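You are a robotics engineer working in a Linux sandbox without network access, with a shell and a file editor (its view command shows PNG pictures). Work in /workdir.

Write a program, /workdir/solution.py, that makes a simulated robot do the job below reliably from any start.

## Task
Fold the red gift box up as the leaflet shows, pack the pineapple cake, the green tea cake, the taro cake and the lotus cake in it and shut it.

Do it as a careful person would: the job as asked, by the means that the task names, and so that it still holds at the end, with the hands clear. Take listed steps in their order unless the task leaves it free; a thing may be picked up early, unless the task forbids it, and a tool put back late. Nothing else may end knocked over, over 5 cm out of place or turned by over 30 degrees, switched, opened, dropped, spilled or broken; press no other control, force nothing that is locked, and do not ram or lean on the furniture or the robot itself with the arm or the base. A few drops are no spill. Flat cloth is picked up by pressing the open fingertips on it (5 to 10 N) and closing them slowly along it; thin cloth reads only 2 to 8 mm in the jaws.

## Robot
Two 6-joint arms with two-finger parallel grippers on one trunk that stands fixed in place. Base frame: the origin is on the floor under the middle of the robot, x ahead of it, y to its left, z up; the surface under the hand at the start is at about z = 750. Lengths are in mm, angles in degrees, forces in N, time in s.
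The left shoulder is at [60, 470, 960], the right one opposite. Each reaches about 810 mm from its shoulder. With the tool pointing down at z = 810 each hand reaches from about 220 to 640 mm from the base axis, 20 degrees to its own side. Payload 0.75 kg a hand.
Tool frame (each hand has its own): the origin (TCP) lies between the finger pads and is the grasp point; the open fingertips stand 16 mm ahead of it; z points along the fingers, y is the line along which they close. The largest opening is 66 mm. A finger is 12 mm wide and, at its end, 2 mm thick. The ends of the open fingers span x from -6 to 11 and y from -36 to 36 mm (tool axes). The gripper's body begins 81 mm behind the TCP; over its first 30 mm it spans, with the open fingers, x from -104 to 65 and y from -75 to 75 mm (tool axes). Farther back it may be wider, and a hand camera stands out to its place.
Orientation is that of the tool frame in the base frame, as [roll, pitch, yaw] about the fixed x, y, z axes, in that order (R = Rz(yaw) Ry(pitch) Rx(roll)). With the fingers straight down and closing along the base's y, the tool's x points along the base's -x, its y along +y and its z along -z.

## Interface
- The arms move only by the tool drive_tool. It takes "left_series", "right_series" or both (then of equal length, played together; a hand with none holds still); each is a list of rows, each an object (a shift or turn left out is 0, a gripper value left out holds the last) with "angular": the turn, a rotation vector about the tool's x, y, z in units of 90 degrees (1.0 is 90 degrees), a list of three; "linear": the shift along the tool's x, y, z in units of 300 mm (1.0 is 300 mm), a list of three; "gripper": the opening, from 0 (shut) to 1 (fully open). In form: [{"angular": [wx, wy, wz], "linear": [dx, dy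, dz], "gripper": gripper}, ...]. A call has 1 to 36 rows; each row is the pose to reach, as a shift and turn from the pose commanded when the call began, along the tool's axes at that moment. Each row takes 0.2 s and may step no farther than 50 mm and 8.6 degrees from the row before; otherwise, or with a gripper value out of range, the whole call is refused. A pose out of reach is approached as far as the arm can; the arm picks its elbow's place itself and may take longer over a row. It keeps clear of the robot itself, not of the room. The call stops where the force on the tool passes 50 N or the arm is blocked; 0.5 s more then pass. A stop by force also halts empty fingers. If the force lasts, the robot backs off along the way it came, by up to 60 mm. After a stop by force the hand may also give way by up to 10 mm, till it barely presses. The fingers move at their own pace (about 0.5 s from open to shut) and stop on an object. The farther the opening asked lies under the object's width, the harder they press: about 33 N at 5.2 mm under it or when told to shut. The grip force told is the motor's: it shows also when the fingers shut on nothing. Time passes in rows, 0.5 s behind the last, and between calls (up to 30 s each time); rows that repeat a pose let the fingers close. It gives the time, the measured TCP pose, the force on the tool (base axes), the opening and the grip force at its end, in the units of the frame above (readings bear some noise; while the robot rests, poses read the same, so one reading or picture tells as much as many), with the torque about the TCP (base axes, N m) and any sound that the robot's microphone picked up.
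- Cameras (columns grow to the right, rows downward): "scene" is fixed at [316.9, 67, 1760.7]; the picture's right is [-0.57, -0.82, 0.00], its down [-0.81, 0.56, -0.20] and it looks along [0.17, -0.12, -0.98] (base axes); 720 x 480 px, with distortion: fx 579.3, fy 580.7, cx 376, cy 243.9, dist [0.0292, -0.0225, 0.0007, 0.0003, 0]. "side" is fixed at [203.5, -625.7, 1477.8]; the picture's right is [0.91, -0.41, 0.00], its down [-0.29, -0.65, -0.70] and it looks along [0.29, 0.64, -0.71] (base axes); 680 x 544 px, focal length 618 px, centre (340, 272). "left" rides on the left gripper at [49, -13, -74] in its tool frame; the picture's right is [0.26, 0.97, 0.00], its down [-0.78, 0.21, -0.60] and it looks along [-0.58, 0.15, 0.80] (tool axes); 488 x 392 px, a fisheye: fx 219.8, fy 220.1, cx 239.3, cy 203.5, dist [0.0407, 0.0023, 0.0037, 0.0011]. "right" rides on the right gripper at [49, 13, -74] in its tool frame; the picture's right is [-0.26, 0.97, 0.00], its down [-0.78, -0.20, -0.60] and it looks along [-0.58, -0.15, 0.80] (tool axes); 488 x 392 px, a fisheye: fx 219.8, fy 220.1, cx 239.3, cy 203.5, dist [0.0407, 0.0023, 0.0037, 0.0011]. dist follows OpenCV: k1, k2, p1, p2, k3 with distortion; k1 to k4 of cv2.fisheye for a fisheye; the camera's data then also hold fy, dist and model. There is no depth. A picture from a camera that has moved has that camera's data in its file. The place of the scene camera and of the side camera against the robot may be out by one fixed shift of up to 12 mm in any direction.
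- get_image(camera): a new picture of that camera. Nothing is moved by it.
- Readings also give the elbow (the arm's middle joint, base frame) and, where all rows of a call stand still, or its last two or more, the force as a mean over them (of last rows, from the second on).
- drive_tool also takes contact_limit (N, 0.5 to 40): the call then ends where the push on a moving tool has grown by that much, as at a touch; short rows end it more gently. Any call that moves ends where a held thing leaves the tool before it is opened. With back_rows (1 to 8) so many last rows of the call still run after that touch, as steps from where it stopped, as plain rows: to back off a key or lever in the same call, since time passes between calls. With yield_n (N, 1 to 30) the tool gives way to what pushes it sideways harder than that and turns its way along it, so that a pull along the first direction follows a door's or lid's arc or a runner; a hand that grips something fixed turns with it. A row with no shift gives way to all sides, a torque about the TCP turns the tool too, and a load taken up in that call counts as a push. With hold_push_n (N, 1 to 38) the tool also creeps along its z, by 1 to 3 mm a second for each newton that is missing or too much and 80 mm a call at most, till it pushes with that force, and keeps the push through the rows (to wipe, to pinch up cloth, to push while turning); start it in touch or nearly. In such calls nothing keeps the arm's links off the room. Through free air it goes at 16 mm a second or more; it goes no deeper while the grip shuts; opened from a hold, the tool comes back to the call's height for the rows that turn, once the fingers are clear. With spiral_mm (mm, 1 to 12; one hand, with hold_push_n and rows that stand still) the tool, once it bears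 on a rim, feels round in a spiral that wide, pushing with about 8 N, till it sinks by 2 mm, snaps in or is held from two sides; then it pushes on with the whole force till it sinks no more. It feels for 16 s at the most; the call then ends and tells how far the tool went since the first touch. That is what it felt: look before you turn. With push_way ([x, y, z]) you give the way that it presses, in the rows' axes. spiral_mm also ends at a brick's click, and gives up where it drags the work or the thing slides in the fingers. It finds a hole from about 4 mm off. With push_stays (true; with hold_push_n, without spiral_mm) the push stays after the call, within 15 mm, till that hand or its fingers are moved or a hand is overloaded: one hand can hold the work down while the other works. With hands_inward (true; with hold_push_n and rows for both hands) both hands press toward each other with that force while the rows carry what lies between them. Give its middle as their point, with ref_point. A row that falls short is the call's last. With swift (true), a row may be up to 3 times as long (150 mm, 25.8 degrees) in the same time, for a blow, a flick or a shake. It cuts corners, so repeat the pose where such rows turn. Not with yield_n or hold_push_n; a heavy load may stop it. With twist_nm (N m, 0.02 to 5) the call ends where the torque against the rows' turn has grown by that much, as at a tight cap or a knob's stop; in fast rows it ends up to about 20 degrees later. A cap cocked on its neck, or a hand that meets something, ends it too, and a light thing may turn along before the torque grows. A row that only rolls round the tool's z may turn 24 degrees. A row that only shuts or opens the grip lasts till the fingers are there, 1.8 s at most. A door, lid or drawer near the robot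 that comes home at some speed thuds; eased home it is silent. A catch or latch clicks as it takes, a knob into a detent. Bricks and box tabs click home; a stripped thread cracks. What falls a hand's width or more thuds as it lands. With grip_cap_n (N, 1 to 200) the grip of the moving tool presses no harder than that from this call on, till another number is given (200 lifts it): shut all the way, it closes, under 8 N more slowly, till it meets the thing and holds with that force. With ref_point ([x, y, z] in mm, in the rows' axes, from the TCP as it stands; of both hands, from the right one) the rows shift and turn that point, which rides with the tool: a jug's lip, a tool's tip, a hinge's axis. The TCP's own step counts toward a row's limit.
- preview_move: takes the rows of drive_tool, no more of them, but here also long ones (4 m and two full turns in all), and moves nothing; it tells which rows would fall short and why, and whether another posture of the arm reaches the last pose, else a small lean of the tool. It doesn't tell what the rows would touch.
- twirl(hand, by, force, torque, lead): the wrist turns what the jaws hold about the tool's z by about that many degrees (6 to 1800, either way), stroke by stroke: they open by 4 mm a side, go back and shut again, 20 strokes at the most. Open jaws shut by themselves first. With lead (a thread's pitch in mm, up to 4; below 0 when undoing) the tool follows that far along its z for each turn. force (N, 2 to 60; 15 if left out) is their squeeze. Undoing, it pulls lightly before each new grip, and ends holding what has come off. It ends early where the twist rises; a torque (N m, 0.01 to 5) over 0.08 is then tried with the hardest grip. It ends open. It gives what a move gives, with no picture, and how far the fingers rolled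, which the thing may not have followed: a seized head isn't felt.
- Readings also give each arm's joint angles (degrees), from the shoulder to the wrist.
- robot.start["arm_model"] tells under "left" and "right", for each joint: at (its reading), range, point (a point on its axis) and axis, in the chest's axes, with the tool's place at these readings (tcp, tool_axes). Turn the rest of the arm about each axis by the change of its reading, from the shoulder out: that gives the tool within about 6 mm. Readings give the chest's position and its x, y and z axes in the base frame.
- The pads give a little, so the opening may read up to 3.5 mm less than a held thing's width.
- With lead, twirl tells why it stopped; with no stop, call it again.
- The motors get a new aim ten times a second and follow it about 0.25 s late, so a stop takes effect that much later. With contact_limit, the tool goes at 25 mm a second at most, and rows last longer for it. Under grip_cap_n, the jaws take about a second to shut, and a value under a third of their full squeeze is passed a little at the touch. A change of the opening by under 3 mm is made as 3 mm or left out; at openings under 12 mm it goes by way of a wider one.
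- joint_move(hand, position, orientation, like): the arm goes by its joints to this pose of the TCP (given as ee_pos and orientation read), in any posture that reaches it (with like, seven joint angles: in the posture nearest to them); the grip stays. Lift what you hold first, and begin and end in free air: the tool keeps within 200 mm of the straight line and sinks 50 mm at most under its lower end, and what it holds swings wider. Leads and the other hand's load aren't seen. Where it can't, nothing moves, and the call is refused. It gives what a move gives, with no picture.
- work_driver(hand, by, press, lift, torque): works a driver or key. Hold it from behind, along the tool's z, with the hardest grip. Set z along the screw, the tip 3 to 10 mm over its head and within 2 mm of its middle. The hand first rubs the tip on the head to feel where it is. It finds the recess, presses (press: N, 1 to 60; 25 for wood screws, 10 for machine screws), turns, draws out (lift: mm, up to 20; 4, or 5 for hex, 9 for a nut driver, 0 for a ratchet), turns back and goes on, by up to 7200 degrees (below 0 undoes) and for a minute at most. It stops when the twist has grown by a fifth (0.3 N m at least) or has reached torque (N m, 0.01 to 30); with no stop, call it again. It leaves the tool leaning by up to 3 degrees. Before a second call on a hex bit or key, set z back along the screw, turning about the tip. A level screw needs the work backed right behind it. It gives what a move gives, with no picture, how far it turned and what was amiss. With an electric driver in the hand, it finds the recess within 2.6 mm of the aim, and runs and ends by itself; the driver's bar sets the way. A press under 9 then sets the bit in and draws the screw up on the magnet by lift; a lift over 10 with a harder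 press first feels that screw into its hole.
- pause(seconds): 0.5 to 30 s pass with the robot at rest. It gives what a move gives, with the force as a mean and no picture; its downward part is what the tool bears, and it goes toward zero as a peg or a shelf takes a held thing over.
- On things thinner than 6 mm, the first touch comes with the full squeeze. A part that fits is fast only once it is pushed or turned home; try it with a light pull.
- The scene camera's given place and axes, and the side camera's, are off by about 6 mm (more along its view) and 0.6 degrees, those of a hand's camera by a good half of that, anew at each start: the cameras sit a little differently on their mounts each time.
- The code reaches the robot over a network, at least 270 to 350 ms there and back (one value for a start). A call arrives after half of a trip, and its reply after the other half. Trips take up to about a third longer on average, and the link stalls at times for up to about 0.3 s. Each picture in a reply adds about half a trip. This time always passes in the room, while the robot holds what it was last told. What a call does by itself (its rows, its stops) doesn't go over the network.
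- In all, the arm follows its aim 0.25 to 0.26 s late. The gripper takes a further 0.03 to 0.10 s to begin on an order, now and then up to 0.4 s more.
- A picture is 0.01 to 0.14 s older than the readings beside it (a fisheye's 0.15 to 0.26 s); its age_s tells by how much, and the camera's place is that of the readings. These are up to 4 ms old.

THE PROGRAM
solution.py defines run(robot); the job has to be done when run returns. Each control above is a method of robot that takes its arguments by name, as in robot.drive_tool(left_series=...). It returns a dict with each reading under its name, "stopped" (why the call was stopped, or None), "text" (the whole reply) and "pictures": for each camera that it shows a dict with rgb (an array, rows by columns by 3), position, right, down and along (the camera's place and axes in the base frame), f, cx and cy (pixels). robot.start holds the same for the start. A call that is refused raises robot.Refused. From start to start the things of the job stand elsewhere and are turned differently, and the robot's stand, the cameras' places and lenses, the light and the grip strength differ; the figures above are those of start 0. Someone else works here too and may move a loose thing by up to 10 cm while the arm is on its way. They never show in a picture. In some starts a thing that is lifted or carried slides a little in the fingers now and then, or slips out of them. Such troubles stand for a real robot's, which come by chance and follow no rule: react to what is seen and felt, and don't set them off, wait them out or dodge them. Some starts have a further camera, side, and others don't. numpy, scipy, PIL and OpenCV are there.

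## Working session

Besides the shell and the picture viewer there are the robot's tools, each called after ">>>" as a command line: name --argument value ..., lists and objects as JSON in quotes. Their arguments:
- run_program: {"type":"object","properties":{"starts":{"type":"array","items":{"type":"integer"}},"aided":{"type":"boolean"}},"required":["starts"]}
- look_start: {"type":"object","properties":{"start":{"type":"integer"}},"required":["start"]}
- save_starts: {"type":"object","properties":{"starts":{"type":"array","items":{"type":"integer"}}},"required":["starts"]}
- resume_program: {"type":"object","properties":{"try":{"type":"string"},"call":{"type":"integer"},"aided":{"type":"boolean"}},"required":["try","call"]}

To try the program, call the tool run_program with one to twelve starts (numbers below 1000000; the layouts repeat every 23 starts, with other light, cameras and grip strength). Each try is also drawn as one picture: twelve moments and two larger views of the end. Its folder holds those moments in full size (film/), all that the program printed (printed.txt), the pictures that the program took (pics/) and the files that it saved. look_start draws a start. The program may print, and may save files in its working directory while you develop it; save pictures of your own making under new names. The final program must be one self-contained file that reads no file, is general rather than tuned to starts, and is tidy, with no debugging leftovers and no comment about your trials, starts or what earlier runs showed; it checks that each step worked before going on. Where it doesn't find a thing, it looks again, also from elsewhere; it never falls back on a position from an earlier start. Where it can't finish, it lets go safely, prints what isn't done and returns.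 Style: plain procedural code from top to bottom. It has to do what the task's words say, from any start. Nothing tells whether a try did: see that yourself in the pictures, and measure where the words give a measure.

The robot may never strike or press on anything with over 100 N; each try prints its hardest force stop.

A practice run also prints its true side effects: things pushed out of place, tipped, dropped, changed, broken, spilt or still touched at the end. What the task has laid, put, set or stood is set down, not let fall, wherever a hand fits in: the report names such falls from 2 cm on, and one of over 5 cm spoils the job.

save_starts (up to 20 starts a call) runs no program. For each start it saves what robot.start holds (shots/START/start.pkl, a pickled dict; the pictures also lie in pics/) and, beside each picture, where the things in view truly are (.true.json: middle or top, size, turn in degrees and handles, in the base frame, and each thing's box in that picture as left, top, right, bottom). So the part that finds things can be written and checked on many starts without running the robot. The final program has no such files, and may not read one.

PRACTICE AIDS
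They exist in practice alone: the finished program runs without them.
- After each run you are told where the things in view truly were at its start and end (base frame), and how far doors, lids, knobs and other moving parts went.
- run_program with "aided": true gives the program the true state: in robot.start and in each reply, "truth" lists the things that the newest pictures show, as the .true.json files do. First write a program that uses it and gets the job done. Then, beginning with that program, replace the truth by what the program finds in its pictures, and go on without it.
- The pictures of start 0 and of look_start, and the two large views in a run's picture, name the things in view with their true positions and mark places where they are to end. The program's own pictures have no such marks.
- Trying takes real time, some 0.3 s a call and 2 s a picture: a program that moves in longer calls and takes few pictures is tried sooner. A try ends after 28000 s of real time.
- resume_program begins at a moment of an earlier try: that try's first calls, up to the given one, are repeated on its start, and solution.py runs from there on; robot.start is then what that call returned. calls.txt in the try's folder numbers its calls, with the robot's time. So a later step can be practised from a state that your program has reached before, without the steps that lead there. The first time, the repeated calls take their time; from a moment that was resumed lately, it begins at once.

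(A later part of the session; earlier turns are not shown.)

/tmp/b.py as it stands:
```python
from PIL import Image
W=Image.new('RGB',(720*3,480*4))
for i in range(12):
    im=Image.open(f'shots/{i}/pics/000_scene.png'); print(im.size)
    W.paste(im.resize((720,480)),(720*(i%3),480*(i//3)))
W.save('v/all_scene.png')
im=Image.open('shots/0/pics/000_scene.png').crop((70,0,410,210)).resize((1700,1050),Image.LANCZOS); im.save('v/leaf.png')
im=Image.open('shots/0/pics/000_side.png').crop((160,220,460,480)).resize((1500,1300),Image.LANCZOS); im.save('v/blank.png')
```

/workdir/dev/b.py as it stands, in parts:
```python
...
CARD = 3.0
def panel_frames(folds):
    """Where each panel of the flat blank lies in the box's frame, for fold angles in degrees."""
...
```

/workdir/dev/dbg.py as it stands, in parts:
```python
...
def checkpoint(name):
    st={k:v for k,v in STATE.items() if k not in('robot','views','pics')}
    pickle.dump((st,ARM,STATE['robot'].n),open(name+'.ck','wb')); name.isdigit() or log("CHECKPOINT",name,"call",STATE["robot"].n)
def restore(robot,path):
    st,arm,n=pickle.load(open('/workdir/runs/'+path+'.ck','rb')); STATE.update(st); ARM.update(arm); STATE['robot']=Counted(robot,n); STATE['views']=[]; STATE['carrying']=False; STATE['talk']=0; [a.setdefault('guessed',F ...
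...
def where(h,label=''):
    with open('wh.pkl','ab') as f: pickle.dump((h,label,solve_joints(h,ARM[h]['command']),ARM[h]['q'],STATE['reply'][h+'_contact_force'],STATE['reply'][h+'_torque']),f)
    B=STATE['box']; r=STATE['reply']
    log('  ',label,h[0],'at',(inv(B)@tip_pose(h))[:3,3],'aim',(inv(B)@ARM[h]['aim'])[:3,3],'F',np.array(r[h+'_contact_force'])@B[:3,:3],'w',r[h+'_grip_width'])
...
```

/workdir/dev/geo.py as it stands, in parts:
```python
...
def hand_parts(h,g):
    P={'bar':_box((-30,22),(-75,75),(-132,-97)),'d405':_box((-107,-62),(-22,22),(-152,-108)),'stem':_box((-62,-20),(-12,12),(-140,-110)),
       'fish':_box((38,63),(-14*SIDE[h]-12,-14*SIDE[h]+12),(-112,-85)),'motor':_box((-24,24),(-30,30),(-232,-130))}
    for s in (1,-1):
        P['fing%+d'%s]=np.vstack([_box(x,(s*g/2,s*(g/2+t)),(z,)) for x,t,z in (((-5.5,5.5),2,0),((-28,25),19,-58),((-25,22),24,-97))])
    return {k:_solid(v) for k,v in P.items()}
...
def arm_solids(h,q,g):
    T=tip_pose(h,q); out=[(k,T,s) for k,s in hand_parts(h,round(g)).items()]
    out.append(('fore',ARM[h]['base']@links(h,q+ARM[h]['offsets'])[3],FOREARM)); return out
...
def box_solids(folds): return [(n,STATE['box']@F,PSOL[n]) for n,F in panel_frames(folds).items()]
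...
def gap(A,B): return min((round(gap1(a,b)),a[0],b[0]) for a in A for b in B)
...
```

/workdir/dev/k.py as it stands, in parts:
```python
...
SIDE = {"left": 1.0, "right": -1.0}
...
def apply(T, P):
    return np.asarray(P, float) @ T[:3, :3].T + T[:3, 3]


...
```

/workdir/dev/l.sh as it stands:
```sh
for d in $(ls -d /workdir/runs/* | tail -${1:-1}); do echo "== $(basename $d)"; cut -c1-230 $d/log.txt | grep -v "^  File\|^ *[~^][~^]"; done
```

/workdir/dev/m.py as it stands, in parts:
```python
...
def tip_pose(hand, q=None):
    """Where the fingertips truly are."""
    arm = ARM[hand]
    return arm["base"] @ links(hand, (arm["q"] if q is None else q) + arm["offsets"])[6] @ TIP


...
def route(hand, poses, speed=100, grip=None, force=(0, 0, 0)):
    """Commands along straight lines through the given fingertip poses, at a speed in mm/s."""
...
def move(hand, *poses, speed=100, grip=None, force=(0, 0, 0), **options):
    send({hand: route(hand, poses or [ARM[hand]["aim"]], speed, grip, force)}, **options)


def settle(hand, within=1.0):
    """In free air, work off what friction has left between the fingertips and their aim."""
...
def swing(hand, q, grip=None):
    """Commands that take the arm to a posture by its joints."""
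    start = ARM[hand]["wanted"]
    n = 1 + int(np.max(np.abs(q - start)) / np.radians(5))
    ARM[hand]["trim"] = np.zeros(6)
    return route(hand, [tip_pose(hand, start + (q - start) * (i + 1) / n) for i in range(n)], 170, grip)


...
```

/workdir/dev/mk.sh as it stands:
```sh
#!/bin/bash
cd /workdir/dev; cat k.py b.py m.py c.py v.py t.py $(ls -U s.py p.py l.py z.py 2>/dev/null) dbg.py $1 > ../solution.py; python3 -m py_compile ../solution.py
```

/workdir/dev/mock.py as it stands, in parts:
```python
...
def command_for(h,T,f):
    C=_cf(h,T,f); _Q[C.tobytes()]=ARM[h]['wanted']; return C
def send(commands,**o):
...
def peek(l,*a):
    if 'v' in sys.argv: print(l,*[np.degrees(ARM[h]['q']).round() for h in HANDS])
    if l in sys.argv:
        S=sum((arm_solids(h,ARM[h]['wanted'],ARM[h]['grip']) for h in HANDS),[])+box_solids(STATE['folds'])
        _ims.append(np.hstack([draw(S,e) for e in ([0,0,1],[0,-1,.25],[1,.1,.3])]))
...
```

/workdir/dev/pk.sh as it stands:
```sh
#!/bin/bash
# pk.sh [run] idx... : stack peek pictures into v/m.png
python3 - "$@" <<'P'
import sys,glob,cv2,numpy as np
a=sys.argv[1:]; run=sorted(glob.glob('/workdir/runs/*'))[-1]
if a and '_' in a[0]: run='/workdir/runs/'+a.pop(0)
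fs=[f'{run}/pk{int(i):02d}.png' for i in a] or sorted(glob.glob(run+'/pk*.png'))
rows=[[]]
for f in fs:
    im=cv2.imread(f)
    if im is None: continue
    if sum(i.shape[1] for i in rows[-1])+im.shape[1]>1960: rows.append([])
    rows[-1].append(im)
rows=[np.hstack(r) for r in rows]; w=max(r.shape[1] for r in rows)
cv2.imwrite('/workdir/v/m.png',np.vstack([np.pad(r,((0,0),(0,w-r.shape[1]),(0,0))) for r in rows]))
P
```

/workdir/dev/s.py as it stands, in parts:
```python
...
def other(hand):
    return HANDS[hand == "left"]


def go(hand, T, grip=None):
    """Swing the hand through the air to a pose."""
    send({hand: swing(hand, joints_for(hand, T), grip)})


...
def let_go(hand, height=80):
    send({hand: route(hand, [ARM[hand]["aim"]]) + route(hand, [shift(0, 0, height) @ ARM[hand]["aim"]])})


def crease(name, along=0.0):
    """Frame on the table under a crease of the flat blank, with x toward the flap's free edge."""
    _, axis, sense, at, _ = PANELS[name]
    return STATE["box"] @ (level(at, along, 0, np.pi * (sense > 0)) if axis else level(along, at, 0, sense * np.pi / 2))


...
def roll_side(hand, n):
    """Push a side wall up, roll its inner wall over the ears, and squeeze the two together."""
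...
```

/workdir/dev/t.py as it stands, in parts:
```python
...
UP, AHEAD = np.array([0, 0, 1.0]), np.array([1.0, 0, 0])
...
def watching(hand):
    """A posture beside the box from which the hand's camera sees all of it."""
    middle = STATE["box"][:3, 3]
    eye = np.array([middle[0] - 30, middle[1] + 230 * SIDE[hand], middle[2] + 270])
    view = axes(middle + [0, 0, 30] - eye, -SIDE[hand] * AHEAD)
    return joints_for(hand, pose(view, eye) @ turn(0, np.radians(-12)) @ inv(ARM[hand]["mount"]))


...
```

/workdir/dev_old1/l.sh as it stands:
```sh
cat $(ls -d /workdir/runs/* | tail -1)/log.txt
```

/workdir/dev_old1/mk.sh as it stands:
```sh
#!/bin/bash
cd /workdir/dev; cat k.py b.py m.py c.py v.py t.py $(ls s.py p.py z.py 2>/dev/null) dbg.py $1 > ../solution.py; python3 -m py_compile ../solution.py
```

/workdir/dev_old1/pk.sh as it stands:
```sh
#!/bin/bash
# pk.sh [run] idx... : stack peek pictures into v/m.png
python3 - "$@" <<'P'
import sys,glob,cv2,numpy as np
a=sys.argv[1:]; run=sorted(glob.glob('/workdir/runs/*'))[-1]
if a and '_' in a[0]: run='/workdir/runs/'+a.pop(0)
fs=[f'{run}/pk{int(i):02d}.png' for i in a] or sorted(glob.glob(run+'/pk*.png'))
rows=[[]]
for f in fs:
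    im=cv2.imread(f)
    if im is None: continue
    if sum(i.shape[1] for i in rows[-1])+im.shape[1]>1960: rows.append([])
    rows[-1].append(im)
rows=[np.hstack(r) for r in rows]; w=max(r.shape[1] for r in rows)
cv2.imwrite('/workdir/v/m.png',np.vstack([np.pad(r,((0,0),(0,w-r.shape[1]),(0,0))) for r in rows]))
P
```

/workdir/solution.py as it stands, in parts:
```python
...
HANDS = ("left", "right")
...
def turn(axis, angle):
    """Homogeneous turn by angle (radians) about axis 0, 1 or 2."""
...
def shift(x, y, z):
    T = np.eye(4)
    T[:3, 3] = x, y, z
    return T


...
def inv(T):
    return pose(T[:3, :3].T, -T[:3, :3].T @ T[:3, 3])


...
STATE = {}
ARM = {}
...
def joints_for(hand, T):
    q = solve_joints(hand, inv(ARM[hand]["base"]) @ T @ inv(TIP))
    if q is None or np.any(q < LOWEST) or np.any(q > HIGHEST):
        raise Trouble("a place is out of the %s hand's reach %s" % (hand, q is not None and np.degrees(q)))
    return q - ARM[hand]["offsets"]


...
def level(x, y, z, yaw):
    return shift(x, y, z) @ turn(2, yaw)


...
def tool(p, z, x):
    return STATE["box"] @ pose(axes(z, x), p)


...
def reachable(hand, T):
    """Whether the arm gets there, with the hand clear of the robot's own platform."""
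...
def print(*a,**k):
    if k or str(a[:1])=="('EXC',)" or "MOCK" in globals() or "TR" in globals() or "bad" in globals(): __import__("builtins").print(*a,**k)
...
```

```bash
cd /workdir/dev
cat > an11.py <<'E'
exec(open('/workdir/solution.py').read()); exec(open('geo.py').read()); bad=1
for h in HANDS: ARM[h]=dict(base=np.eye(4),offsets=np.zeros(6),grip=0,force=np.zeros(3))
STATE['box']=level(405,-10,748,np.pi/2)
F={'front':85,'back':85,'lid':-43,'outer+':90,'top+':62,'inner+':118,'outer-':90,'top-':90,'inner-':90,'fear+':90,'fear-':90,'bear+':90,'bear-':90}
B=box_solids(F); res=[]
for v0,z0,phi in ((0,17,0),(-15,17,0),(-25,17,0),(-10,17,12),(-20,17,12),(0,17,20)):
  S=arm_solids('left',joints_for('left',tool([85,v0,z0],[0,np.tan(np.radians(phi)),-1],[0,1,0])),10)
  gs=gap(S,[b for b in B if b[0] in('lid','wing+','tuck','back','front')]); res=[]
  for v1,tilt,head,roll in itertools.product((20,35),(30,40,50,58),(30,50,70,90),(-90,-45,0,45,90)):
    t,a=np.radians([tilt,head]); z=[np.sin(t)*np.sin(a),-np.sin(t)*np.cos(a),-np.cos(t)]
    T=tool([82,v1,60],z,[0,0,-1])@turn(2,np.radians(roll))@shift(0,0,5)
    if not reachable('right',T): continue
    q=joints_for('right',T); P=arm_solids('right',q,0)
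    g=gap(S,P)
    if g[0]<4: continue
    gb=gap(P,[b for b in B if b[0] not in('outer+','top+','inner+','fear+','bear+','floor')])
    res.append((min(g[0],gb[0]),v1,tilt,head,roll,g,gb,np.degrees(q[3:]).round()))
  print(v0,z0,phi,gs)
  for tl in (30,40,50,58):
    for r in sorted([r for r in res if r[2]==tl],key=lambda r:-r[0])[:2]: print('   ',*r)
E
time python3 an11.py
```

```text
0 17 0 (22, 'fish', 'wing+')
-15 17 0 (17, 'fing+1', 'front')
    -7 35 58 90 -90 (4, 'bar', 'fing-1') (-7, 'd405', 'lid') [ 96.  33. 149.]
    -14 35 58 50 -90 (5, 'fish', 'fing-1') (-14, 'bar', 'lid') [-139.   19.   58.]
-25 17 0 (9, 'fing-1', 'front')
    -11 35 50 30 -90 (6, 'fish', 'fing-1') (-11, 'bar', 'lid') [-73.  31.   9.]
    -12 35 50 30 45 (4, 'fish', 'fing+1') (-12, 'bar', 'lid') [-74.  31. 144.]
    -7 20 58 70 90 (4, 'fish', 'fing+1') (-7, 'bar', 'back') [134.  18. -54.]
    -7 35 58 90 -90 (7, 'fish', 'fing-1') (-7, 'd405', 'lid') [ 96.  33. 149.]
-10 17 12 (12, 'fing+1', 'front')
    -8 35 40 30 90 (7, 'fish', 'fing+1') (-8, 'bar', 'lid') [-46.  33. 161.]
    -10 35 40 30 -90 (7, 'fish', 'fing-1') (-10, 'bar', 'lid') [-45.  34. -19.]
    -11 35 50 30 -90 (12, 'fish', 'fing-1') (-11, 'bar', 'lid') [-73.  31.   9.]
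    -12 35 50 30 45 (8, 'fish', 'fing+1') (-12, 'bar', 'lid') [-74.  31. 144.]
    -6 35 58 70 0 (7, 'fish', 'fing-1') (-6, 'bar', 'lid') [ 141.   18. -149.]
    -7 20 58 70 90 (7, 'fing-1', 'fing+1') (-7, 'bar', 'back') [134.  18. -54.]
-20 17 12 (4, 'fing-1', 'front')
    -1 35 30 30 45 (5, 'fish', 'fing+1') (-1, 'fish', 'wing+') [-25.  43.  96.]
    -4 35 30 50 -45 (8, 'fish', 'fing-1') (-4, 'bar', 'lid') [-11.  34. -25.]
    -1 35 40 70 -45 (5, 'bar', 'bar') (-1, 'bar', 'lid') [ 27.  18. -80.]
    -3 35 40 30 0 (8, 'fish', 'fing-1') (-3, 'fish', 'lid') [-45.  34.  70.]
    -9 20 50 30 0 (4, 'fish', 'fing-1') (-9, 'bar', 'wing+') [-72.  30.  96.]
    -11 35 50 30 -90 (18, 'fish', 'fing-1') (-11, 'bar', 'lid') [-73.  31.   9.]
    -2 20 58 90 -90 (7, 'bar', 'fish') (-2, 'd405', 'lid') [ 93.  34. 152.]
    -3 20 58 70 0 (6, 'fish', 'fing+1') (-3, 'bar', 'lid') [ 134.   18. -144.]
0 17 20 (12, 'fing+1', 'front')
    -4 35 30 50 -45 (5, 'fish', 'fing-1') (-4, 'bar', 'lid') [-11.  34. -25.]
    -12 35 30 30 -45 (5, 'fish', 'fing-1') (-12, 'bar', 'tuck') [-25.  44.   6.]
    -1 35 40 70 -45 (5, 'fish', 'fing-1') (-1, 'bar', 'lid') [ 27.  18. -80.]
    -3 35 40 30 0 (5, 'fish', 'fing-1') (-3, 'fish', 'lid') [-45.  34.  70.]
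    -9 20 50 30 0 (4, 'fish', 'fing-1') (-9, 'bar', 'wing+') [-72.  30.  96.]
    -11 35 50 30 -90 (15, 'fish', 'fing-1') (-11, 'bar', 'lid') [-73.  31.   9.]
    -3 20 58 70 0 (6, 'fish', 'fing+1') (-3, 'bar', 'lid') [ 134.   18. -144.]
    -5 35 58 70 45 (7, 'fish', 'fing+1') (-5, 'fish', 'lid') [ 140.   18. -104.]
real	0m3.114s
user	0m3.208s
sys	0m0.056s
```

```bash
cd /workdir/dev; cat > an11.py <<'E'
exec(open('/workdir/solution.py').read()); exec(open('geo.py').read()); bad=1
for h in HANDS: ARM[h]=dict(base=np.eye(4),offsets=np.zeros(6),grip=0,force=np.zeros(3))
STATE['box']=level(405,-10,748,np.pi/2)
def S_(h,T,g): return [(k,T,s) for k,s in hand_parts(h,g).items()]
F={'front':85,'back':85,'lid':-43,'outer+':90,'top+':62,'inner+':118,'outer-':90,'top-':90,'inner-':90,'fear+':90,'fear-':90,'bear+':90,'bear-':90}
B=box_solids(F); res=[]
for flip in (1,-1):
 for v0,z0,phi in ((0,17,0),(12,17,0),(22,17,0),(12,17,10)):
  S=S_('left',tool([85,v0,z0],[0,-np.tan(np.radians(phi)),-1],[0,flip,0]),10)
  gs=gap(S,[b for b in B if b[0] in('lid','wing+','tuck','back','front')]); res=[]
  for v1,tilt,head,roll in itertools.product((-35,),(40,50,60,70),(90,110,135,160,180,210),(-90,-45,0,45,90)):
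    t,a=np.radians([tilt,head]); z=[np.sin(t)*np.sin(a),-np.sin(t)*np.cos(a),-np.cos(t)]
    T=tool([82,v1,60],z,[0,0,-1])@turn(2,np.radians(roll))@shift(0,0,3)
    P=S_('right',T,0)
    g=gap(S,P)
    if g[0]<4: continue
    gb=gap(P,[b for b in B if b[0] not in('outer+','top+','inner+','fear+','bear+','floor')])
    res.append((min(g[0],gb[0]+8),v1,tilt,head,roll,g,gb))
  print(flip,v0,z0,phi,gs)
  for tl in (40,50,60,70):
    for r in sorted([r for r in res if r[2]==tl and r[0]>9],key=lambda r:-r[0])[:2]: print('   ',*r)
E
time python3 an11.py
```

```text
1 0 17 0 (22, 'fish', 'wing+')
1 12 17 0 (16, 'fish', 'wing+')
1 22 17 0 (12, 'fish', 'wing+')
    11 -35 70 135 90 (11, 'd405', 'bar') (4, 'fing-1', 'front')
    10 -35 70 135 -90 (10, 'd405', 'bar') (4, 'fing+1', 'front')
1 12 17 10 (4, 'fish', 'wing+')
    11 -35 60 135 0 (11, 'd405', 'd405') (4, 'fing-1', 'front')
    11 -35 60 135 45 (14, 'd405', 'fing+1') (3, 'fing-1', 'front')
    14 -35 70 210 -45 (17, 'd405', 'bar') (6, 'fing+1', 'front')
    12 -35 70 135 -90 (19, 'd405', 'bar') (4, 'fing+1', 'front')
-1 0 17 0 (13, 'd405', 'lid')
    10 -35 60 135 45 (10, 'fing-1', 'fing+1') (3, 'fing-1', 'front')
-1 12 17 0 (8, 'd405', 'wing+')
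    10 -35 40 135 -45 (10, 'fish', 'fing-1') (8, 'fing+1', 'front')
    13 -35 50 135 -45 (14, 'fish', 'fing-1') (5, 'fing+1', 'front')
    12 -35 50 135 -90 (12, 'fish', 'fing-1') (9, 'fing+1', 'front')
    14 -35 60 135 -90 (15, 'fing+1', 'fing-1') (6, 'fing+1', 'front')
    14 -35 60 135 90 (15, 'fing+1', 'fing+1') (6, 'fing-1', 'front')
    12 -35 70 135 -90 (15, 'fing+1', 'fing+1') (4, 'fing+1', 'front')
    12 -35 70 135 90 (15, 'fing+1', 'fing+1') (4, 'fing-1', 'front')
-1 22 17 0 (4, 'd405', 'lid')
    13 -35 40 135 90 (13, 'bar', 'fish') (9, 'fing-1', 'front')
    12 -35 40 135 -90 (12, 'motor', 'bar') (9, 'fing+1', 'front')
    17 -35 50 135 -90 (18, 'fish', 'fing-1') (9, 'fing+1', 'front')
    16 -35 50 135 90 (16, 'bar', 'fish') (8, 'fing-1', 'front')
    15 -35 60 180 -90 (16, 'fish', 'fing-1') (7, 'fing+1', 'front')
    15 -35 60 180 90 (16, 'fish', 'fing+1') (7, 'fing-1', 'front')
    14 -35 70 210 -45 (15, 'fish', 'fing-1') (6, 'fing+1', 'front')
    12 -35 70 135 -90 (22, 'fing+1', 'fing+1') (4, 'fing+1', 'front')
-1 12 17 10 (-11, 'd405', 'wing+')
    17 -35 40 135 -90 (18, 'fish', 'fing-1') (9, 'fing+1', 'front')
    17 -35 40 135 90 (18, 'fish', 'fing+1') (9, 'fing-1', 'front')
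    17 -35 50 135 -90 (22, 'fing+1', 'fing-1') (9, 'fing+1', 'front')
    17 -35 50 160 -90 (22, 'fish', 'fing-1') (9, 'fing+1', 'front')
    17 -35 60 210 -45 (17, 'fish', 'fing-1') (9, 'fing+1', 'front')
    15 -35 60 180 -90 (24, 'fing+1', 'fing+1') (7, 'fing+1', 'front')
    14 -35 70 210 -45 (22, 'fish', 'fing-1') (6, 'fing+1', 'front')
    12 -35 70 135 -90 (21, 'fing-1', 'fing+1') (4, 'fing+1', 'front')
real	0m3.065s
user	0m3.188s
sys	0m0.040s
```

```bash
cd /workdir/dev; cat > an11.py <<'E'
exec(open('/workdir/solution.py').read()); exec(open('geo.py').read()); bad=1
for h in HANDS: ARM[h]=dict(base=np.eye(4),offsets=np.zeros(6),grip=0,force=np.zeros(3))
STATE['box']=level(405,35,748,np.pi/2)
def S_(h,T,g): return [(k,T,s) for k,s in hand_parts(h,g).items()]
F={'front':85,'back':88,'lid':-43,'outer+':90,'top+':62,'inner+':118,'outer-':90,'top-':90,'inner-':90,'fear+':90,'fear-':90,'bear+':90,'bear-':90}
B=box_solids(F); res=[]
for v0,z0,phi in ((0,22,25),(-10,28,25),(-5,25,30),(0,25,35),(-8,30,35),(0,30,42)):
  W=tool([85,v0,z0],[0,np.tan(np.radians(phi)),-1],[0,1,0]); S=S_('left',W,10)
  gs=gap(S,[b for b in B if b[0] in('lid','wing+','tuck','back','front')]); res=[]
  for v1,tilt,head,roll in itertools.product((30,40),(15,25,35),(30,60,90),range(0,360,30)):
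    t,a=np.radians([tilt,head]); z=[np.sin(t)*np.sin(a),-np.sin(t)*np.cos(a),-np.cos(t)]
    T=tool([82,v1,57],z,[1,0,0])@turn(2,np.radians(roll))
    x=(inv(STATE['box'])@T)[:3,0]; x=x*np.sign(x[0]); slope=np.degrees(np.arctan2(x[2],x[0]))
    if not -8<slope<28 or x[0]<.6: continue
    P=S_('right',T,0)
    g=gap(S,P)
    if g[0]<4: continue
    gb=gap(P,[b for b in B if b[0] not in('outer+','top+','inner+','fear+','bear+','floor','back')])
    res.append((min(g[0],gb[0]+3),v1,tilt,head,roll,g,gb,'%.0f %.2f'%(slope,x[0]),reachable('right',T)))
  print(v0,z0,phi,gs,reachable('left',W))
  for tl in (15,25,35):
    for r in sorted([r for r in res if r[2]==tl and r[0]>6],key=lambda r:-r[0])[:2]: print('   ',*r)
E
time python3 an11.py
```

```text
0 22 25 (8, 'fing+1', 'front') True
-10 28 25 (6, 'fing-1', 'front') True
    7 40 15 30 210 (7, 'fish', 'bar') (7, 'bar', 'lid') 15 0.86 False
-5 25 30 (4, 'fing-1', 'front') True
    9 40 15 30 210 (9, 'fish', 'bar') (7, 'bar', 'lid') 15 0.86 False
    7 30 15 30 0 (9, 'fish', 'bar') (4, 'bar', 'lid') 7 0.99 False
0 25 35 (2, 'fing-1', 'front') True
    10 40 15 30 210 (10, 'fish', 'bar') (7, 'bar', 'lid') 15 0.86 False
    9 30 15 30 210 (9, 'fish', 'bar') (10, 'bar', 'lid') 15 0.86 False
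    7 30 25 60 210 (9, 'fish', 'fing-1') (4, 'bar', 'lid') 28 0.81 True
-8 30 35 (2, 'fing-1', 'front') False
    9 40 15 30 210 (9, 'fish', 'bar') (7, 'bar', 'lid') 15 0.86 False
    7 30 15 30 0 (7, 'fish', 'bar') (4, 'bar', 'lid') 7 0.99 False
    10 40 25 90 210 (10, 'fish', 'bar') (7, 'fing+1', 'lid') 25 0.78 True
    7 30 25 60 210 (12, 'fish', 'bar') (4, 'bar', 'lid') 28 0.81 True
0 30 42 (-1, 'fing-1', 'front') False
    10 40 15 30 210 (14, 'fish', 'bar') (7, 'bar', 'lid') 15 0.86 False
    9 30 15 30 210 (9, 'fish', 'bar') (10, 'bar', 'lid') 15 0.86 False
    10 40 25 90 210 (12, 'fish', 'bar') (7, 'fing+1', 'lid') 25 0.78 True
    7 30 25 60 210 (15, 'fish', 'bar') (4, 'bar', 'lid') 28 0.81 True
real	0m2.206s
user	0m2.305s
sys	0m0.060s
```

```bash
cd /workdir/dev; diff s_v1.py s_y3.py | grep '^>' | cut -c3-; for r in 071 072; do echo == $r; grep -v "^look" ../runs/${r}_start13/log.txt | cut -c1-170; done; ls ../runs/071_start13 | head -30
```

```text
def roll(hand, n, along, keys):
    frame = crease("outer" + n, along)
            rows.append((command_for(hand, beside(frame, x, z, tilt, -grip * np.sign(tilt)), (STATE["box"] @ F)[:3, :3] @ [s * drag, 0, push]), grip))
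def raise_side(hand, n):
    """Push a side wall up, and keep it there with one finger behind it and the other on its top."""
    frame = crease("outer" + n, 20)
    roll(hand, n, 20, [[outer, top, inner, 45, 6, 35, 0, 0, 0],
                       [outer, top, inner, 45, 6, 35, 0, 0, 0],
                       [40, 10, inner + 15, 40, 2, 42, 25, 2, 0],
                       [88, 15, 45, 30, 2, 52, 50, 3, 0]])
    for z, tilt, grip, press in ((30, 56, 30, 10), (26, 52, 28, 24), (36, 60, 22, 9)):
        move(hand, beside(frame, 1.5, z, tilt, grip), grip=grip, speed=30, force=-press * UP - 3 * frame[:3, 0])
        where(hand); peek('p',('left','scene'))


def roll_in(hand, n):
    """From across the box, sweep the inner wall down over the ears with one finger, till the other stands on the floor."""
    frame = crease("outer" + n, -15)
    go(hand, beside(frame, -40, 125, -25, 40), 40)
    roll(hand, n, -15, [[90, 50, 30, 36, 15, -25, 40, 0, 0],
                        [90, 60, 45, 36, 2, -25, 40, 1, 0],
                        [90, 62, 75, 36, 2, -28, 40, 3, 0],
                        [90, 62, 100, 36, 2, -28, 40, 6, 0],
                        [90, 62, 118, 36, 2, -28, 40, 9, 8]])
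    move(hand, force=9 * frame[:3, 0] - 18 * UP)
== 071
    l at [82.6 20.1 48.4] aim [83.8 20.  46.4] F [ 1.5 -0.6  9.9] w 26.6
#0 up: bear+=90 bear-=92 fear+=89 fear-=78 inner+=32 outer+=87 top+=59 | box 410 1 743 88 t0
    l at [83.  20.1 48.1] aim [83.8 20.  46.4] F [ 1.5 -1.2 11.4] w 26.0
#1 free: back=76 bear-=84 inner+=30 top+=63 | box 410 1 743 88 t0
CHECKPOINT up call 308
    r at [ 30.2 -14.5 117.5] aim [ 30.2 -15.  116.5] F [-6.7  5.2  0.5] w 40.1
#2 t: front=78 inner+=34 lid=-45 top+=70 | box 410 1 743 88 t0
    r at [ 27.3 -14.3  42.1] aim [ 61.1 -15.   12.4] F [-5.6  5.9  2. ] w 39.9
#3 t:  | box 410 1 743 88 t0
    r at [ 37.1 -14.7  24.5] aim [ 61.1 -15.   12.4] F [-8.6  5.8  2.8] w 39.5
#4 t: inner+=73 top+=63 | box 410 1 743 88 t0
    r at [ 49.  -16.3  18.6] aim [ 61.1 -15.   12.4] F [-18.2   8.4   8.3] w 38.6
#5 t: inner+=100 outer+=89 top+=57 | box 410 2 745 89 t1
    r at [ 58.8 -16.9  16.1] aim [ 61.1 -15.   12.4] F [-18.7   6.1  13.6] w 38.4
#6 t: back=79 inner+=112 | box 412 4 748 90 t3
    r at [ 60.3 -16.8  15.3] aim [ 61.1 -15.   12.4] F [-13.4   2.7  19.9] w 39.3
#7 t: top+=59 | box 412 5 747 90 t2
CHECKPOINT in call 327
    l at [84.6 22.3 41.5] aim [83.8 20.  46.4] F [-0.6 -5.4 14.2] w 27.6
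#8 down: back=81 front=81 inner+=109 top+=64 | box 411 5 744 90 t1
    l at [84.1 23.  40.3] aim [83.8 20.  46.4] F [ 0.3 -4.3 20.4] w 28.7
#9 down: inner+=106 top+=68 | box 411 5 743 90 t0
    l at [83.9 22.9 38.9] aim [83.8 20.  46.4] F [-0.2 -5.9 27.8] w 29.8
#10 down: inner+=102 top+=72 | box 411 5 743 90 t0
CHECKPOINT end call 339
== 072
    l at [84.7 22.2 41.7] aim [83.8 20.  46.4] F [ 0.7 -3.5 12.3] w 27.4
    r at [ 61.3 -16.3  14.3] aim [ 61.1 -15.   12.4] F [-9. -2. 14.] w 39.7
#0 down: back=81 bear+=89 bear-=84 fear+=89 fear-=78 front=81 inner+=110 lid=-45 outer+=90 top+=63 | box 411 5 745 90 t1
    l at [84.2 22.7 40.9] aim [83.8 20.  46.4] F [ 9.6 -4.8 13.9] w 28.1
    r at [ 63.6 -16.   13.5] aim [ 61.1 -15.   12.4] F [-10.3  -3.3   9.3] w 39.1
#1 down: inner+=114 | box 411 6 744 90 t0
    l at [83.7 23.5 40.8] aim [83.8 20.  46.4] F [18.8 -2.7 18.2] w 28.9
    r at [ 66.8 -15.   13.6] aim [ 61.1 -15.   12.4] F [-18.4  -4.8  11.3] w 37.6
#2 down: inner+=116 | box 410 6 744 90 t0
    l at [83.7 24.1 40.5] aim [83.8 20.  46.4] F [13.  -3.9 24.2] w 29.1
    r at [ 66.7 -14.5  13.3] aim [ 61.1 -15.   12.4] F [-13.6  -6.1   9. ] w 37.8
#3 down: inner+=114 top+=66 | box 410 6 743 90 t0
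    l at [83.7 24.7 38.8] aim [83.8 20.  46.4] F [ 6.6 -5.9 33.5] w 30.2
    r at [ 66.6 -14.5  12.7] aim [ 61.1 -15.   12.4] F [-7.  -5.   9.4] w 37.8
#4 down: inner+=109 top+=71 | box 410 6 743 90 t0
    l at [83.4 24.7 37.5] aim [83.8 20.  46.4] F [ 1.4 -4.4 41.9] w 31.0
    r at [ 66.  -14.4  12.2] aim [ 61.1 -15.   12.4] F [-3.8 -4.5  8. ] w 36.9
#5 down: back=83 front=83 inner+=102 top+=77 | box 410 6 743 90 t0
CHECKPOINT end call 351
calls.txt
end.ck
film
film.png
in.ck
log.txt
pics
pk00.pkl
pk00.png
pk01.pkl
pk01.png
pk02.pkl
pk02.png
pk03.pkl
pk03.png
pk04.pkl
pk04.png
pk05.pkl
pk05.png
pk06.pkl
pk06.png
pk07.pkl
pk07.png
pk08.pkl
pk08.png
pk09.pkl
pk09.png
pk10.pkl
pk10.png
printed.txt
```

```bash
cd /workdir/dev
grep -B3 ">> 284" ../runs/066_start13/log.txt | cut -c1-220; grep "^#" ../runs/066_start13/log.txt | sed -n 10,16p | cut -c1-200
cat > e19.py <<'E'
def hold_ears(hand, n):
    """Draw the front and back walls upright with a fingertip on the slope of an ear of each, and hold the box so."""
    def at(share):
        folds = {**STATE["folds"], **{wall: STATE["folds"][wall] * (1 - share) + 88 * share for wall in ("front", "back")}}
        a, b = (apply(panel_frames(folds)[ear + n], [-127 * SIDE[other(hand)], v, CARD / 2]) for ear, v in (("fear", -93), ("bear", 93)))
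        return tool((a + b) / 2, np.cross(b - a, [1, 0, 0]), np.cross(UP, b - a) * SIDE[hand]), np.linalg.norm(b - a) - 3

    T, grip = at(0)
    go(hand, shift(0, 0, 50) @ T, grip)
    move(hand, shift(0, 0, 6) @ T)
    settle(hand); where(hand); peek('over',(hand,'scene'))
    rows = route(hand, [T], 20, force=-5 * UP)
    send({hand: rows}); where(hand); peek('on',(hand,'scene'))
    send({hand: [(command_for(hand, T, -6 * UP), grip) for T, grip in map(at, np.linspace(0, 1, 8))]}); where(hand); peek('sq',(hand,'scene'))
    move(hand, force=-14 * UP); where(hand); peek('held',(hand,'scene'))
def main(robot):
    restore(robot,'066_start13/284')
    hand,n,far='left','+','-'
    hold_ears(other(hand),far)
    checkpoint('held')
    roll_side(hand, n); peek('sq',('scene',))
    let_go(other(hand))
    send({other(hand): swing(other(hand), watching(other(hand)), 66)})
    checkpoint('sq')
    near = shift(0, 45 * SIDE[hand] - STATE["box"][1, 3], 0)
    STATE["box"] = near @ STATE["box"]
    T, corner = near @ tip_pose(hand), crease("outer" + n) @ shift(0, 0, 54)
    move(hand, T, speed=60); peek('near',('scene','right'))
    for a in np.radians(range(10, 35, 6)):
        tipped, clicked = corner @ turn(1, -a) @ shift(-22 * np.sin(a), 0, 0) @ inv(corner) @ T, bool(STATE["heard"])
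        move(hand, tipped, speed=20, force=-14 * UP); where(hand); peek('t',('scene','right'))
        if clicked: break
E
./mk.sh e19.py; python3 mock.py v
```

```text
>> 266 work_side left +
look 0.83 (1s) box [406.6   1.8 742.7] 88.3 moved [-0.2  0.   0. ] back=67 bear+=96 bear-=88 fear+=82 fear-=80 front=76 inner+=19 lid=-44
#14 look: inner+=13 top+=4 | box 409 3 743 89 t0
>> 284 work_side left +
#9 look: lid=28 | box 344 -6 743 2 t0
#10 look: back=79 bear+=-34 bear-=-34 lid=-45 | box 344 -6 743 2 t0
#11 look: bear+=-26 bear-=-36 | box 409 3 744 89 t0
#12 look: bear+=86 bear-=-34 fear+=79 | box 409 3 743 89 t0
#13 look: bear-=84 fear-=78 | box 409 3 743 89 t0
#14 look: inner+=13 top+=4 | box 409 3 743 89 t0
#15 look: inner+=72 outer+=52 top+=34 | box 425 39 777 77 t39
over [ 17.  13. 125.  93.  59.  26.] [ 48.  43.  71.   1.  67. 142.]
on [ 17.  13. 125.  93.  59.  26.] [ 48.  44.  71.   1.  66. 142.]
sq [ 17.  13. 125.  93.  59.  26.] [ 49.  43.  75.  -3.  61. 150.]
held [ 17.  13. 125.  93.  59.  26.] [ 49.  43.  75.  -3.  61. 150.]
sq [47. 47. 73.  1. 61. 45.] [ 49.  43.  75.  -3.  61. 150.]
near [44. 41. 83.  1. 55. 41.] [ 21.  13. 125.  90.  57.  25.]
t [46. 46. 75. -7. 66. 48.] [ 21.  13. 125.  90.  57.  25.]
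t [ 48.  49.  70. -10.  73.  50.] [ 21.  13. 125.  90.  57.  25.]
t [ 49.  53.  64. -14.  80.  52.] [ 21.  13. 125.  90.  57.  25.]
t [ 51.  57.  58. -17.  87.  53.] [ 21.  13. 125.  90.  57.  25.]
t [ 52.  62.  51. -20.  95.  53.] [ 21.  13. 125.  90.  57.  25.]
mock ok
```

>>> resume_program --try "066_start13" --call 284 --aided true

```text
start 13: the program ran to its end; ended at 647 s after 42 calls; force stops 0; side effects: gift box right side is still touched; gift box right inner is still touched; picture: runs/077_start13/film.png
truly, at the start (base frame, mm): red gift box middle [399.0, -41.0, 743.0], turned 28.0 degrees; pineapple cake middle [561.0, 215.0, 753.0], turned -177.0 degrees; red gift box inside top [397.0, -38.0, 745.0], turned 28.0 degrees; green tea cake middle [367.0, 319.0, 753.0], turned -52.0 degrees; taro cake middle [366.0, -259.0, 753.0], turned -147.0 degrees; lotus cake middle [503.0, -405.0, 753.0], turned -41.0 degrees; red gift box left front ear middle [340.0, -161.0, 743.0], turned to -0.0 degrees (shut 90.0, open 0.0); red gift box front wall middle [436.0, -112.0, 743.0], turned to 0.0 degrees (shut 90.0, open 0.0); red gift box left outer wall middle [297.0, -94.0, 743.0], turned to -0.0 degrees (shut 90.0, open 0.0); red gift box lid middle [326.0, 100.0, 743.0], turned to -0.0 degrees (shut 90.0, open 0.0); red gift box tuck flap middle [291.0, 167.0, 743.0], turned to -0.0 degrees (shut 90.0, open 0.0); red gift box left wall top middle [271.0, -108.0, 743.0], turned to 0.0 degrees (shut 90.0, open 0.0); red gift box left inner wall middle [245.0, -122.0, 743.0], turned to 0.0 degrees (shut 90.0, open 0.0); red gift box right lid wing middle [410.0, 146.0, 743.0], turned to 0.0 degrees (shut 90.0, open 0.0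); red gift box back wall middle [362.0, 30.0, 743.0], turned to -0.0 degrees (shut 90.0, open 0.0); red gift box left lid wing middle [240.0, 57.0, 743.0], turned to 0.0 degrees (shut 90.0, open 0.0)
truly, at the end (base frame, mm): red gift box middle [407.0, 42.0, 743.0], turned 88.0 degrees; pineapple cake middle [338.0, 441.0, 753.0], turned -177.0 degrees; red gift box inside top [403.0, 42.0, 745.0], turned 88.0 degrees; green tea cake middle [367.0, 319.0, 753.0], turned -52.0 degrees; taro cake middle [345.0, -301.0, 753.0], turned -147.0 degrees; lotus cake middle [503.0, -405.0, 753.0], turned -41.0 degrees; red gift box right inner wall middle [409.0, 120.0, 772.0], turned to 102.0 degrees (shut 90.0, open 0.0); red gift box right outer wall middle [409.0, 130.0, 770.0], turned to 90.9 degrees (shut 90.0, open 0.0); red gift box right wall top middle [409.0, 126.0, 797.0], turned to 70.4 degrees (shut 90.0, open 0.0); red gift box right front ear middle [443.0, 125.0, 771.0], turned to 92.9 degrees (shut 90.0, open 0.0); red gift box right back ear middle [375.0, 127.0, 771.0], turned to 92.8 degrees (shut 90.0, open 0.0); red gift box front wall middle [464.0, 41.0, 769.0], turned to 83.1 degrees (shut 90.0, open 0.0); red gift box back wall middle [349.0, 44.0, 769.0], turned to 82.1 degrees (shut 90.0, open 0.0); red gift box right lid wing middle [305.0, 141.0, 828.0], turned to 1.2 degrees (shut 90.0, open 0.0); red gift box lid middle [303.0, 45.0, 827.0], turned to -45.4 degrees (shut 90.0, open 0.0); red gift box left back ear middle [370.0, -46.0, 771.0], turned to 79.2 degrees (shut 90.0, open 0.0)
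truly, parts that move: red gift box left front ear turns from 90 (shut) to 0 (open) degrees: -0 at the start, -0 to 78.3 on the way, 71.3 at the end; red gift box front wall turns from 90 (shut) to 0 (open) degrees: 0 at the start, 0 to 83.4 on the way, 83.1 at the end; red gift box left outer wall turns from 90 (shut) to 0 (open) degrees: -0 at the start, -0 to 0.9 on the way, 0.9 at the end; red gift box lid turns from 90 (shut) to 0 (open) degrees: -0 at the start, -45.4 to -0 on the way, -45.4 at the end; red gift box tuck flap turns from 90 (shut) to 0 (open) degrees: -0 at the start, -0 to -0 on the way, -0 at the end; red gift box left wall top turns from 90 (shut) to 0 (open) degrees: 0 at the start, 0 to 0 on the way, 0 at the end; red gift box left inner wall turns from 90 (shut) to 0 (open) degrees: 0 at the start, 0 to 0 on the way, -0 at the end; red gift box right lid wing turns from 90 (shut) to 0 (open) degrees: 0 at the start, 0 to 1.2 on the way, 1.2 at the end
```

```bash
cd /workdir; dev/l.sh; dev/pk.sh 0 1 2 3
```

```text
== 077_start13
    r at [-89.5   3.3  58. ] aim [-89.    3.4  57.7] F [-0.5 -0.  -3.2] w 50.9
#0 over: back=67 bear-=84 fear-=78 front=74 lid=-45 | box 409 3 743 89 t0
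    r at [-89.    3.8  51.5] aim [-89.    3.4  51.7] F [ 1.  -2.1 12.2] w 49.8
#1 on:  | box 409 3 743 89 t0
    r at [-89.8   0.3  43.9] aim [-89.   -0.3  41.9] F [ 4.9 -3.8  4. ] w 24.1
#2 sq: back=85 front=82 | box 409 3 743 89 t0
    r at [-91.4   0.3  42.7] aim [-89.   -0.3  41.9] F [ 4.  -3.3  8.1] w 23.4
#3 held: bear-=81 fear-=74 | box 409 3 743 89 t0
CHECKPOINT held call 300
#4 sq: bear+=89 fear+=91 fear-=72 inner+=79 outer+=90 top+=85 | box 410 3 743 88 t0
CHECKPOINT sq call 308
#5 near: back=82 bear-=79 inner+=98 top+=74 | box 407 41 744 88 t1
    l at [79.4  4.6 20.8] aim [82.2  1.6 20.1] F [ 4.   4.4 14.8] w 15.4
#6 t: bear+=93 fear+=93 inner+=101 top+=71 | box 407 42 743 88 t0
    l at [80.6  4.4 20.2] aim [83.6  1.6 19. ] F [ 6.8  6.1 16.7] w 19.0
#7 t:  | box 407 42 743 88 t0
    l at [82.   4.4 19.1] aim [85.3  1.6 17.9] F [ 7.4  7.7 17. ] w 23.4
#8 t:  | box 407 42 743 88 t0
    l at [83.5  4.5 17.9] aim [87.2  1.6 16.8] F [ 7.5  6.7 16.2] w 28.1
#9 t:  | box 407 42 743 88 t0
    l at [84.5  4.5 16.6] aim [89.5  1.6 15.8] F [ 9.2  8.1 16.6] w 33.6
#10 t:  | box 407 42 743 88 t0
CHECKPOINT end call 326
```

View /workdir/v/m.png

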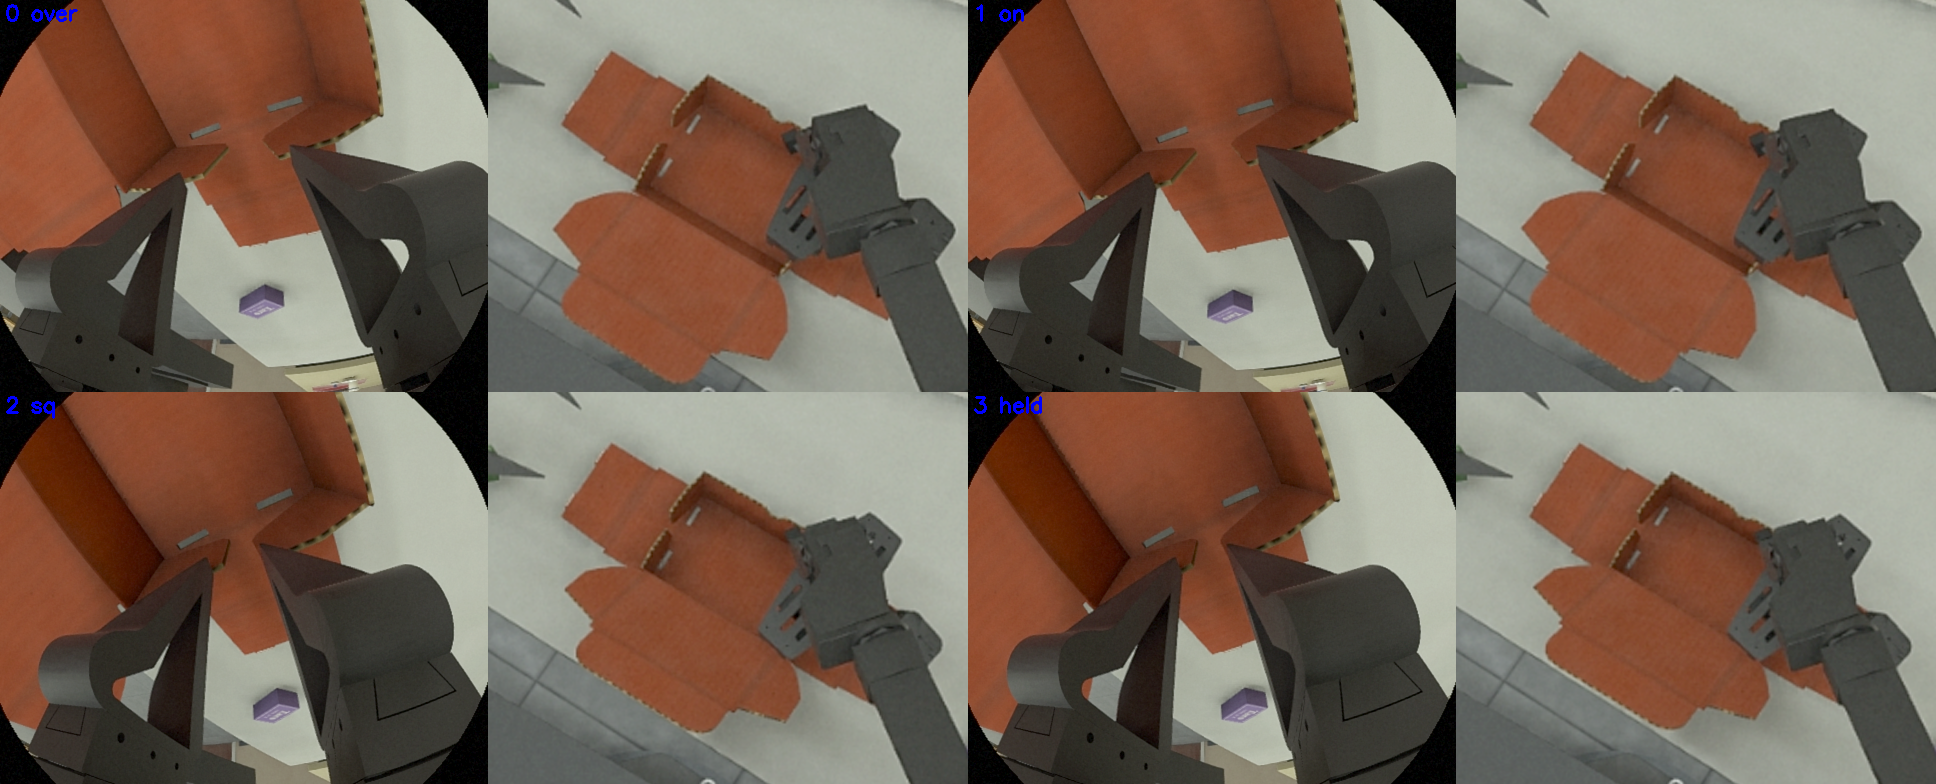

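```bash
cd /workdir; for r in 039_start21 065_start9 074_start13; do echo == $r; grep -v "^look" runs/$r/log.txt | cut -c1-150 | tail -22; done
```

```text
== 039_start21
    r at [-85.5 -22.1  22.8] aim [-85. -22.  24.] F [ 7.1 -6.1 -0.8] w 1.9
#0 sq: back=75 bear-=90 fear-=88 front=88 lid=-45 | box 407 -2 748 89 t0
    r at [-84.7  23.4  23.3] aim [-85.  22.  24.] F [-5.8  5.8  7.3] w 1.9
#1 sq: back=89 fear-=81 | box 403 -1 748 91 t0
    l at [81.3  0.  23.7] aim [83.8  0.  18.8] F [6.4 6.1 8.3] w 16.1
#2 in: bear+=90 fear+=90 inner+=131 outer+=91 top+=34 | box 404 -2 748 91 t0
    l at [83.4 -1.  23.5] aim [83.8  0.  18.8] F [6.2 4.8 7.1] w 11.8
#3 sq: inner+=127 top+=47 | box 405 -2 748 91 t0
CHECKPOINT sq call 305
    l at [83.2 -2.1 23. ] aim [84.9  0.  18.4] F [ 4.3  2.3 18. ] w 8.4
#4 t5: back=91 inner+=118 top+=61 | box 405 -5 748 90 t0
    l at [83.7 -2.2 22.6] aim [86.1 -0.  17.9] F [ 6.5  6.2 16.7] w 9.8
#5 t10: inner+=111 top+=69 | box 405 -5 748 90 t0
   ! 312 heard: click, click
    l at [85.  -2.2 22.1] aim [87.4  0.  17.3] F [ 8.6  6.4 17.5] w 12.7
#6 t15: inner+=100 top+=80 | box 405 -5 748 90 t0
    l at [85.6 -2.7 21.7] aim [88.8  0.  16.7] F [ 8.   5.5 17.1] w 15.6
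#7 t20: inner+=90 top+=90 | box 405 -5 748 90 t0
    l at [89.   0.5 16. ] aim [88.8  0.  16.7] F [-1.6 -1.5  0.4] w 60.5
#8 g60:  | box 407 -10 748 90 t0
['heard: click, click']
== 065_start9
    l at [85.6  0.2 17.6] aim [86.1 -0.8 17.5] F [-5.2 -5.  -0.9] w 8.1
#11 t: top+=58 | box 410 47 743 92 t0
    l at [87.1 -1.7 16.6] aim [88.7 -0.8 17. ] F [ 5.2  4.  15.9] w 10.7
#12 t: inner+=113 top+=67 | box 412 48 742 91 t0
    l at [88.7 -1.6 16.1] aim [90.2 -0.8 16.7] F [ 4.6  2.5 15.7] w 14.1
#13 t: inner+=108 top+=72 | box 412 48 742 91 t0
    l at [90.3 -1.6 15.4] aim [91.7 -0.8 16.4] F [ 5.9  4.6 16.5] w 17.8
#14 t: front=83 inner+=102 top+=78 | box 412 48 742 91 t0
   ! 349 heard: click, click
    l at [91.  -2.  14.7] aim [93.3 -0.8 16.1] F [ 6.8  3.9 15.3] w 21.8
#15 t: inner+=101 top+=80 | box 412 47 742 91 t0
    l at [92.2 -2.2 14.1] aim [95.2 -0.8 15.8] F [ 5.1  2.5 14.2] w 25.5
#16 t:  | box 412 47 742 91 t0
    l at [95.2 -1.  14.9] aim [95.2 -0.8 15.8] F [7.2 4.7 3.5] w 39.6
#17 t: front=88 | box 412 47 742 91 t0
    l at [86.5 -0.1 14.6] aim [86.1 -0.8 17.5] F [-5.4 -4.7 -3.3] w 39.6
#18 t:  | box 411 45 742 92 t0
    l at [86.3 -0.3 14.6] aim [86.1 -0.8 17.5] F [-6.3 -5.4 -3.2] w 59.6
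#19 t:  | box 411 45 742 92 t0
    l at [86.7 -0.8 80.1] aim [85.7 -1.  82.5] F [-0.5 -0.2 -3.4] w 59.6
#20 t:  | box 411 45 742 92 t0
CHECKPOINT end call 366
== 074_start13
>> 297 work_ears right
   ! 301 stopped in row 8 (right hand): the force on the tool passed its limit at 52 N (the readings are from after the stop); the commanded pose is n
TROUBLE stopped in row 8 (right hand):  limit at 52 N  ['work_ears:1499', 'fold_ear:977', 'move:377', 'send:1651', 'send:354']
#9 trouble: bear-=-27 | box 413 1 743 90 t0
#10 look:  | box 413 1 743 90 t0
>> 318 work_ears right
   ! 322 stopped in row 8 (right hand): the force on the tool passed its limit at 50 N (the readings are from after the stop); the commanded pose is n
TROUBLE stopped in row 8 (right hand):  limit at 50 N  ['work_ears:1499', 'fold_ear:977', 'move:377', 'send:1651', 'send:354']
#11 trouble: back=76 | box 413 1 743 90 t0
#12 look:  | box 413 1 743 90 t0
Traceback (most recent call last):
  File "solution.py", line 1638, in run
    try: main(robot)
         ~~~~^^^^^^^
  File "solution.py", line 1690, in main
    for h,n in zip(HANDS,'+-'): fold_ears(h,n)
                                ~~~~~~~~~^^^^^
  File "solution.py", line 1510, in fold_ears
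    raise Trouble("the ears don't stay in")
<run_path>.Trouble: the ears don't stay in

CHECKPOINT end call 339
```

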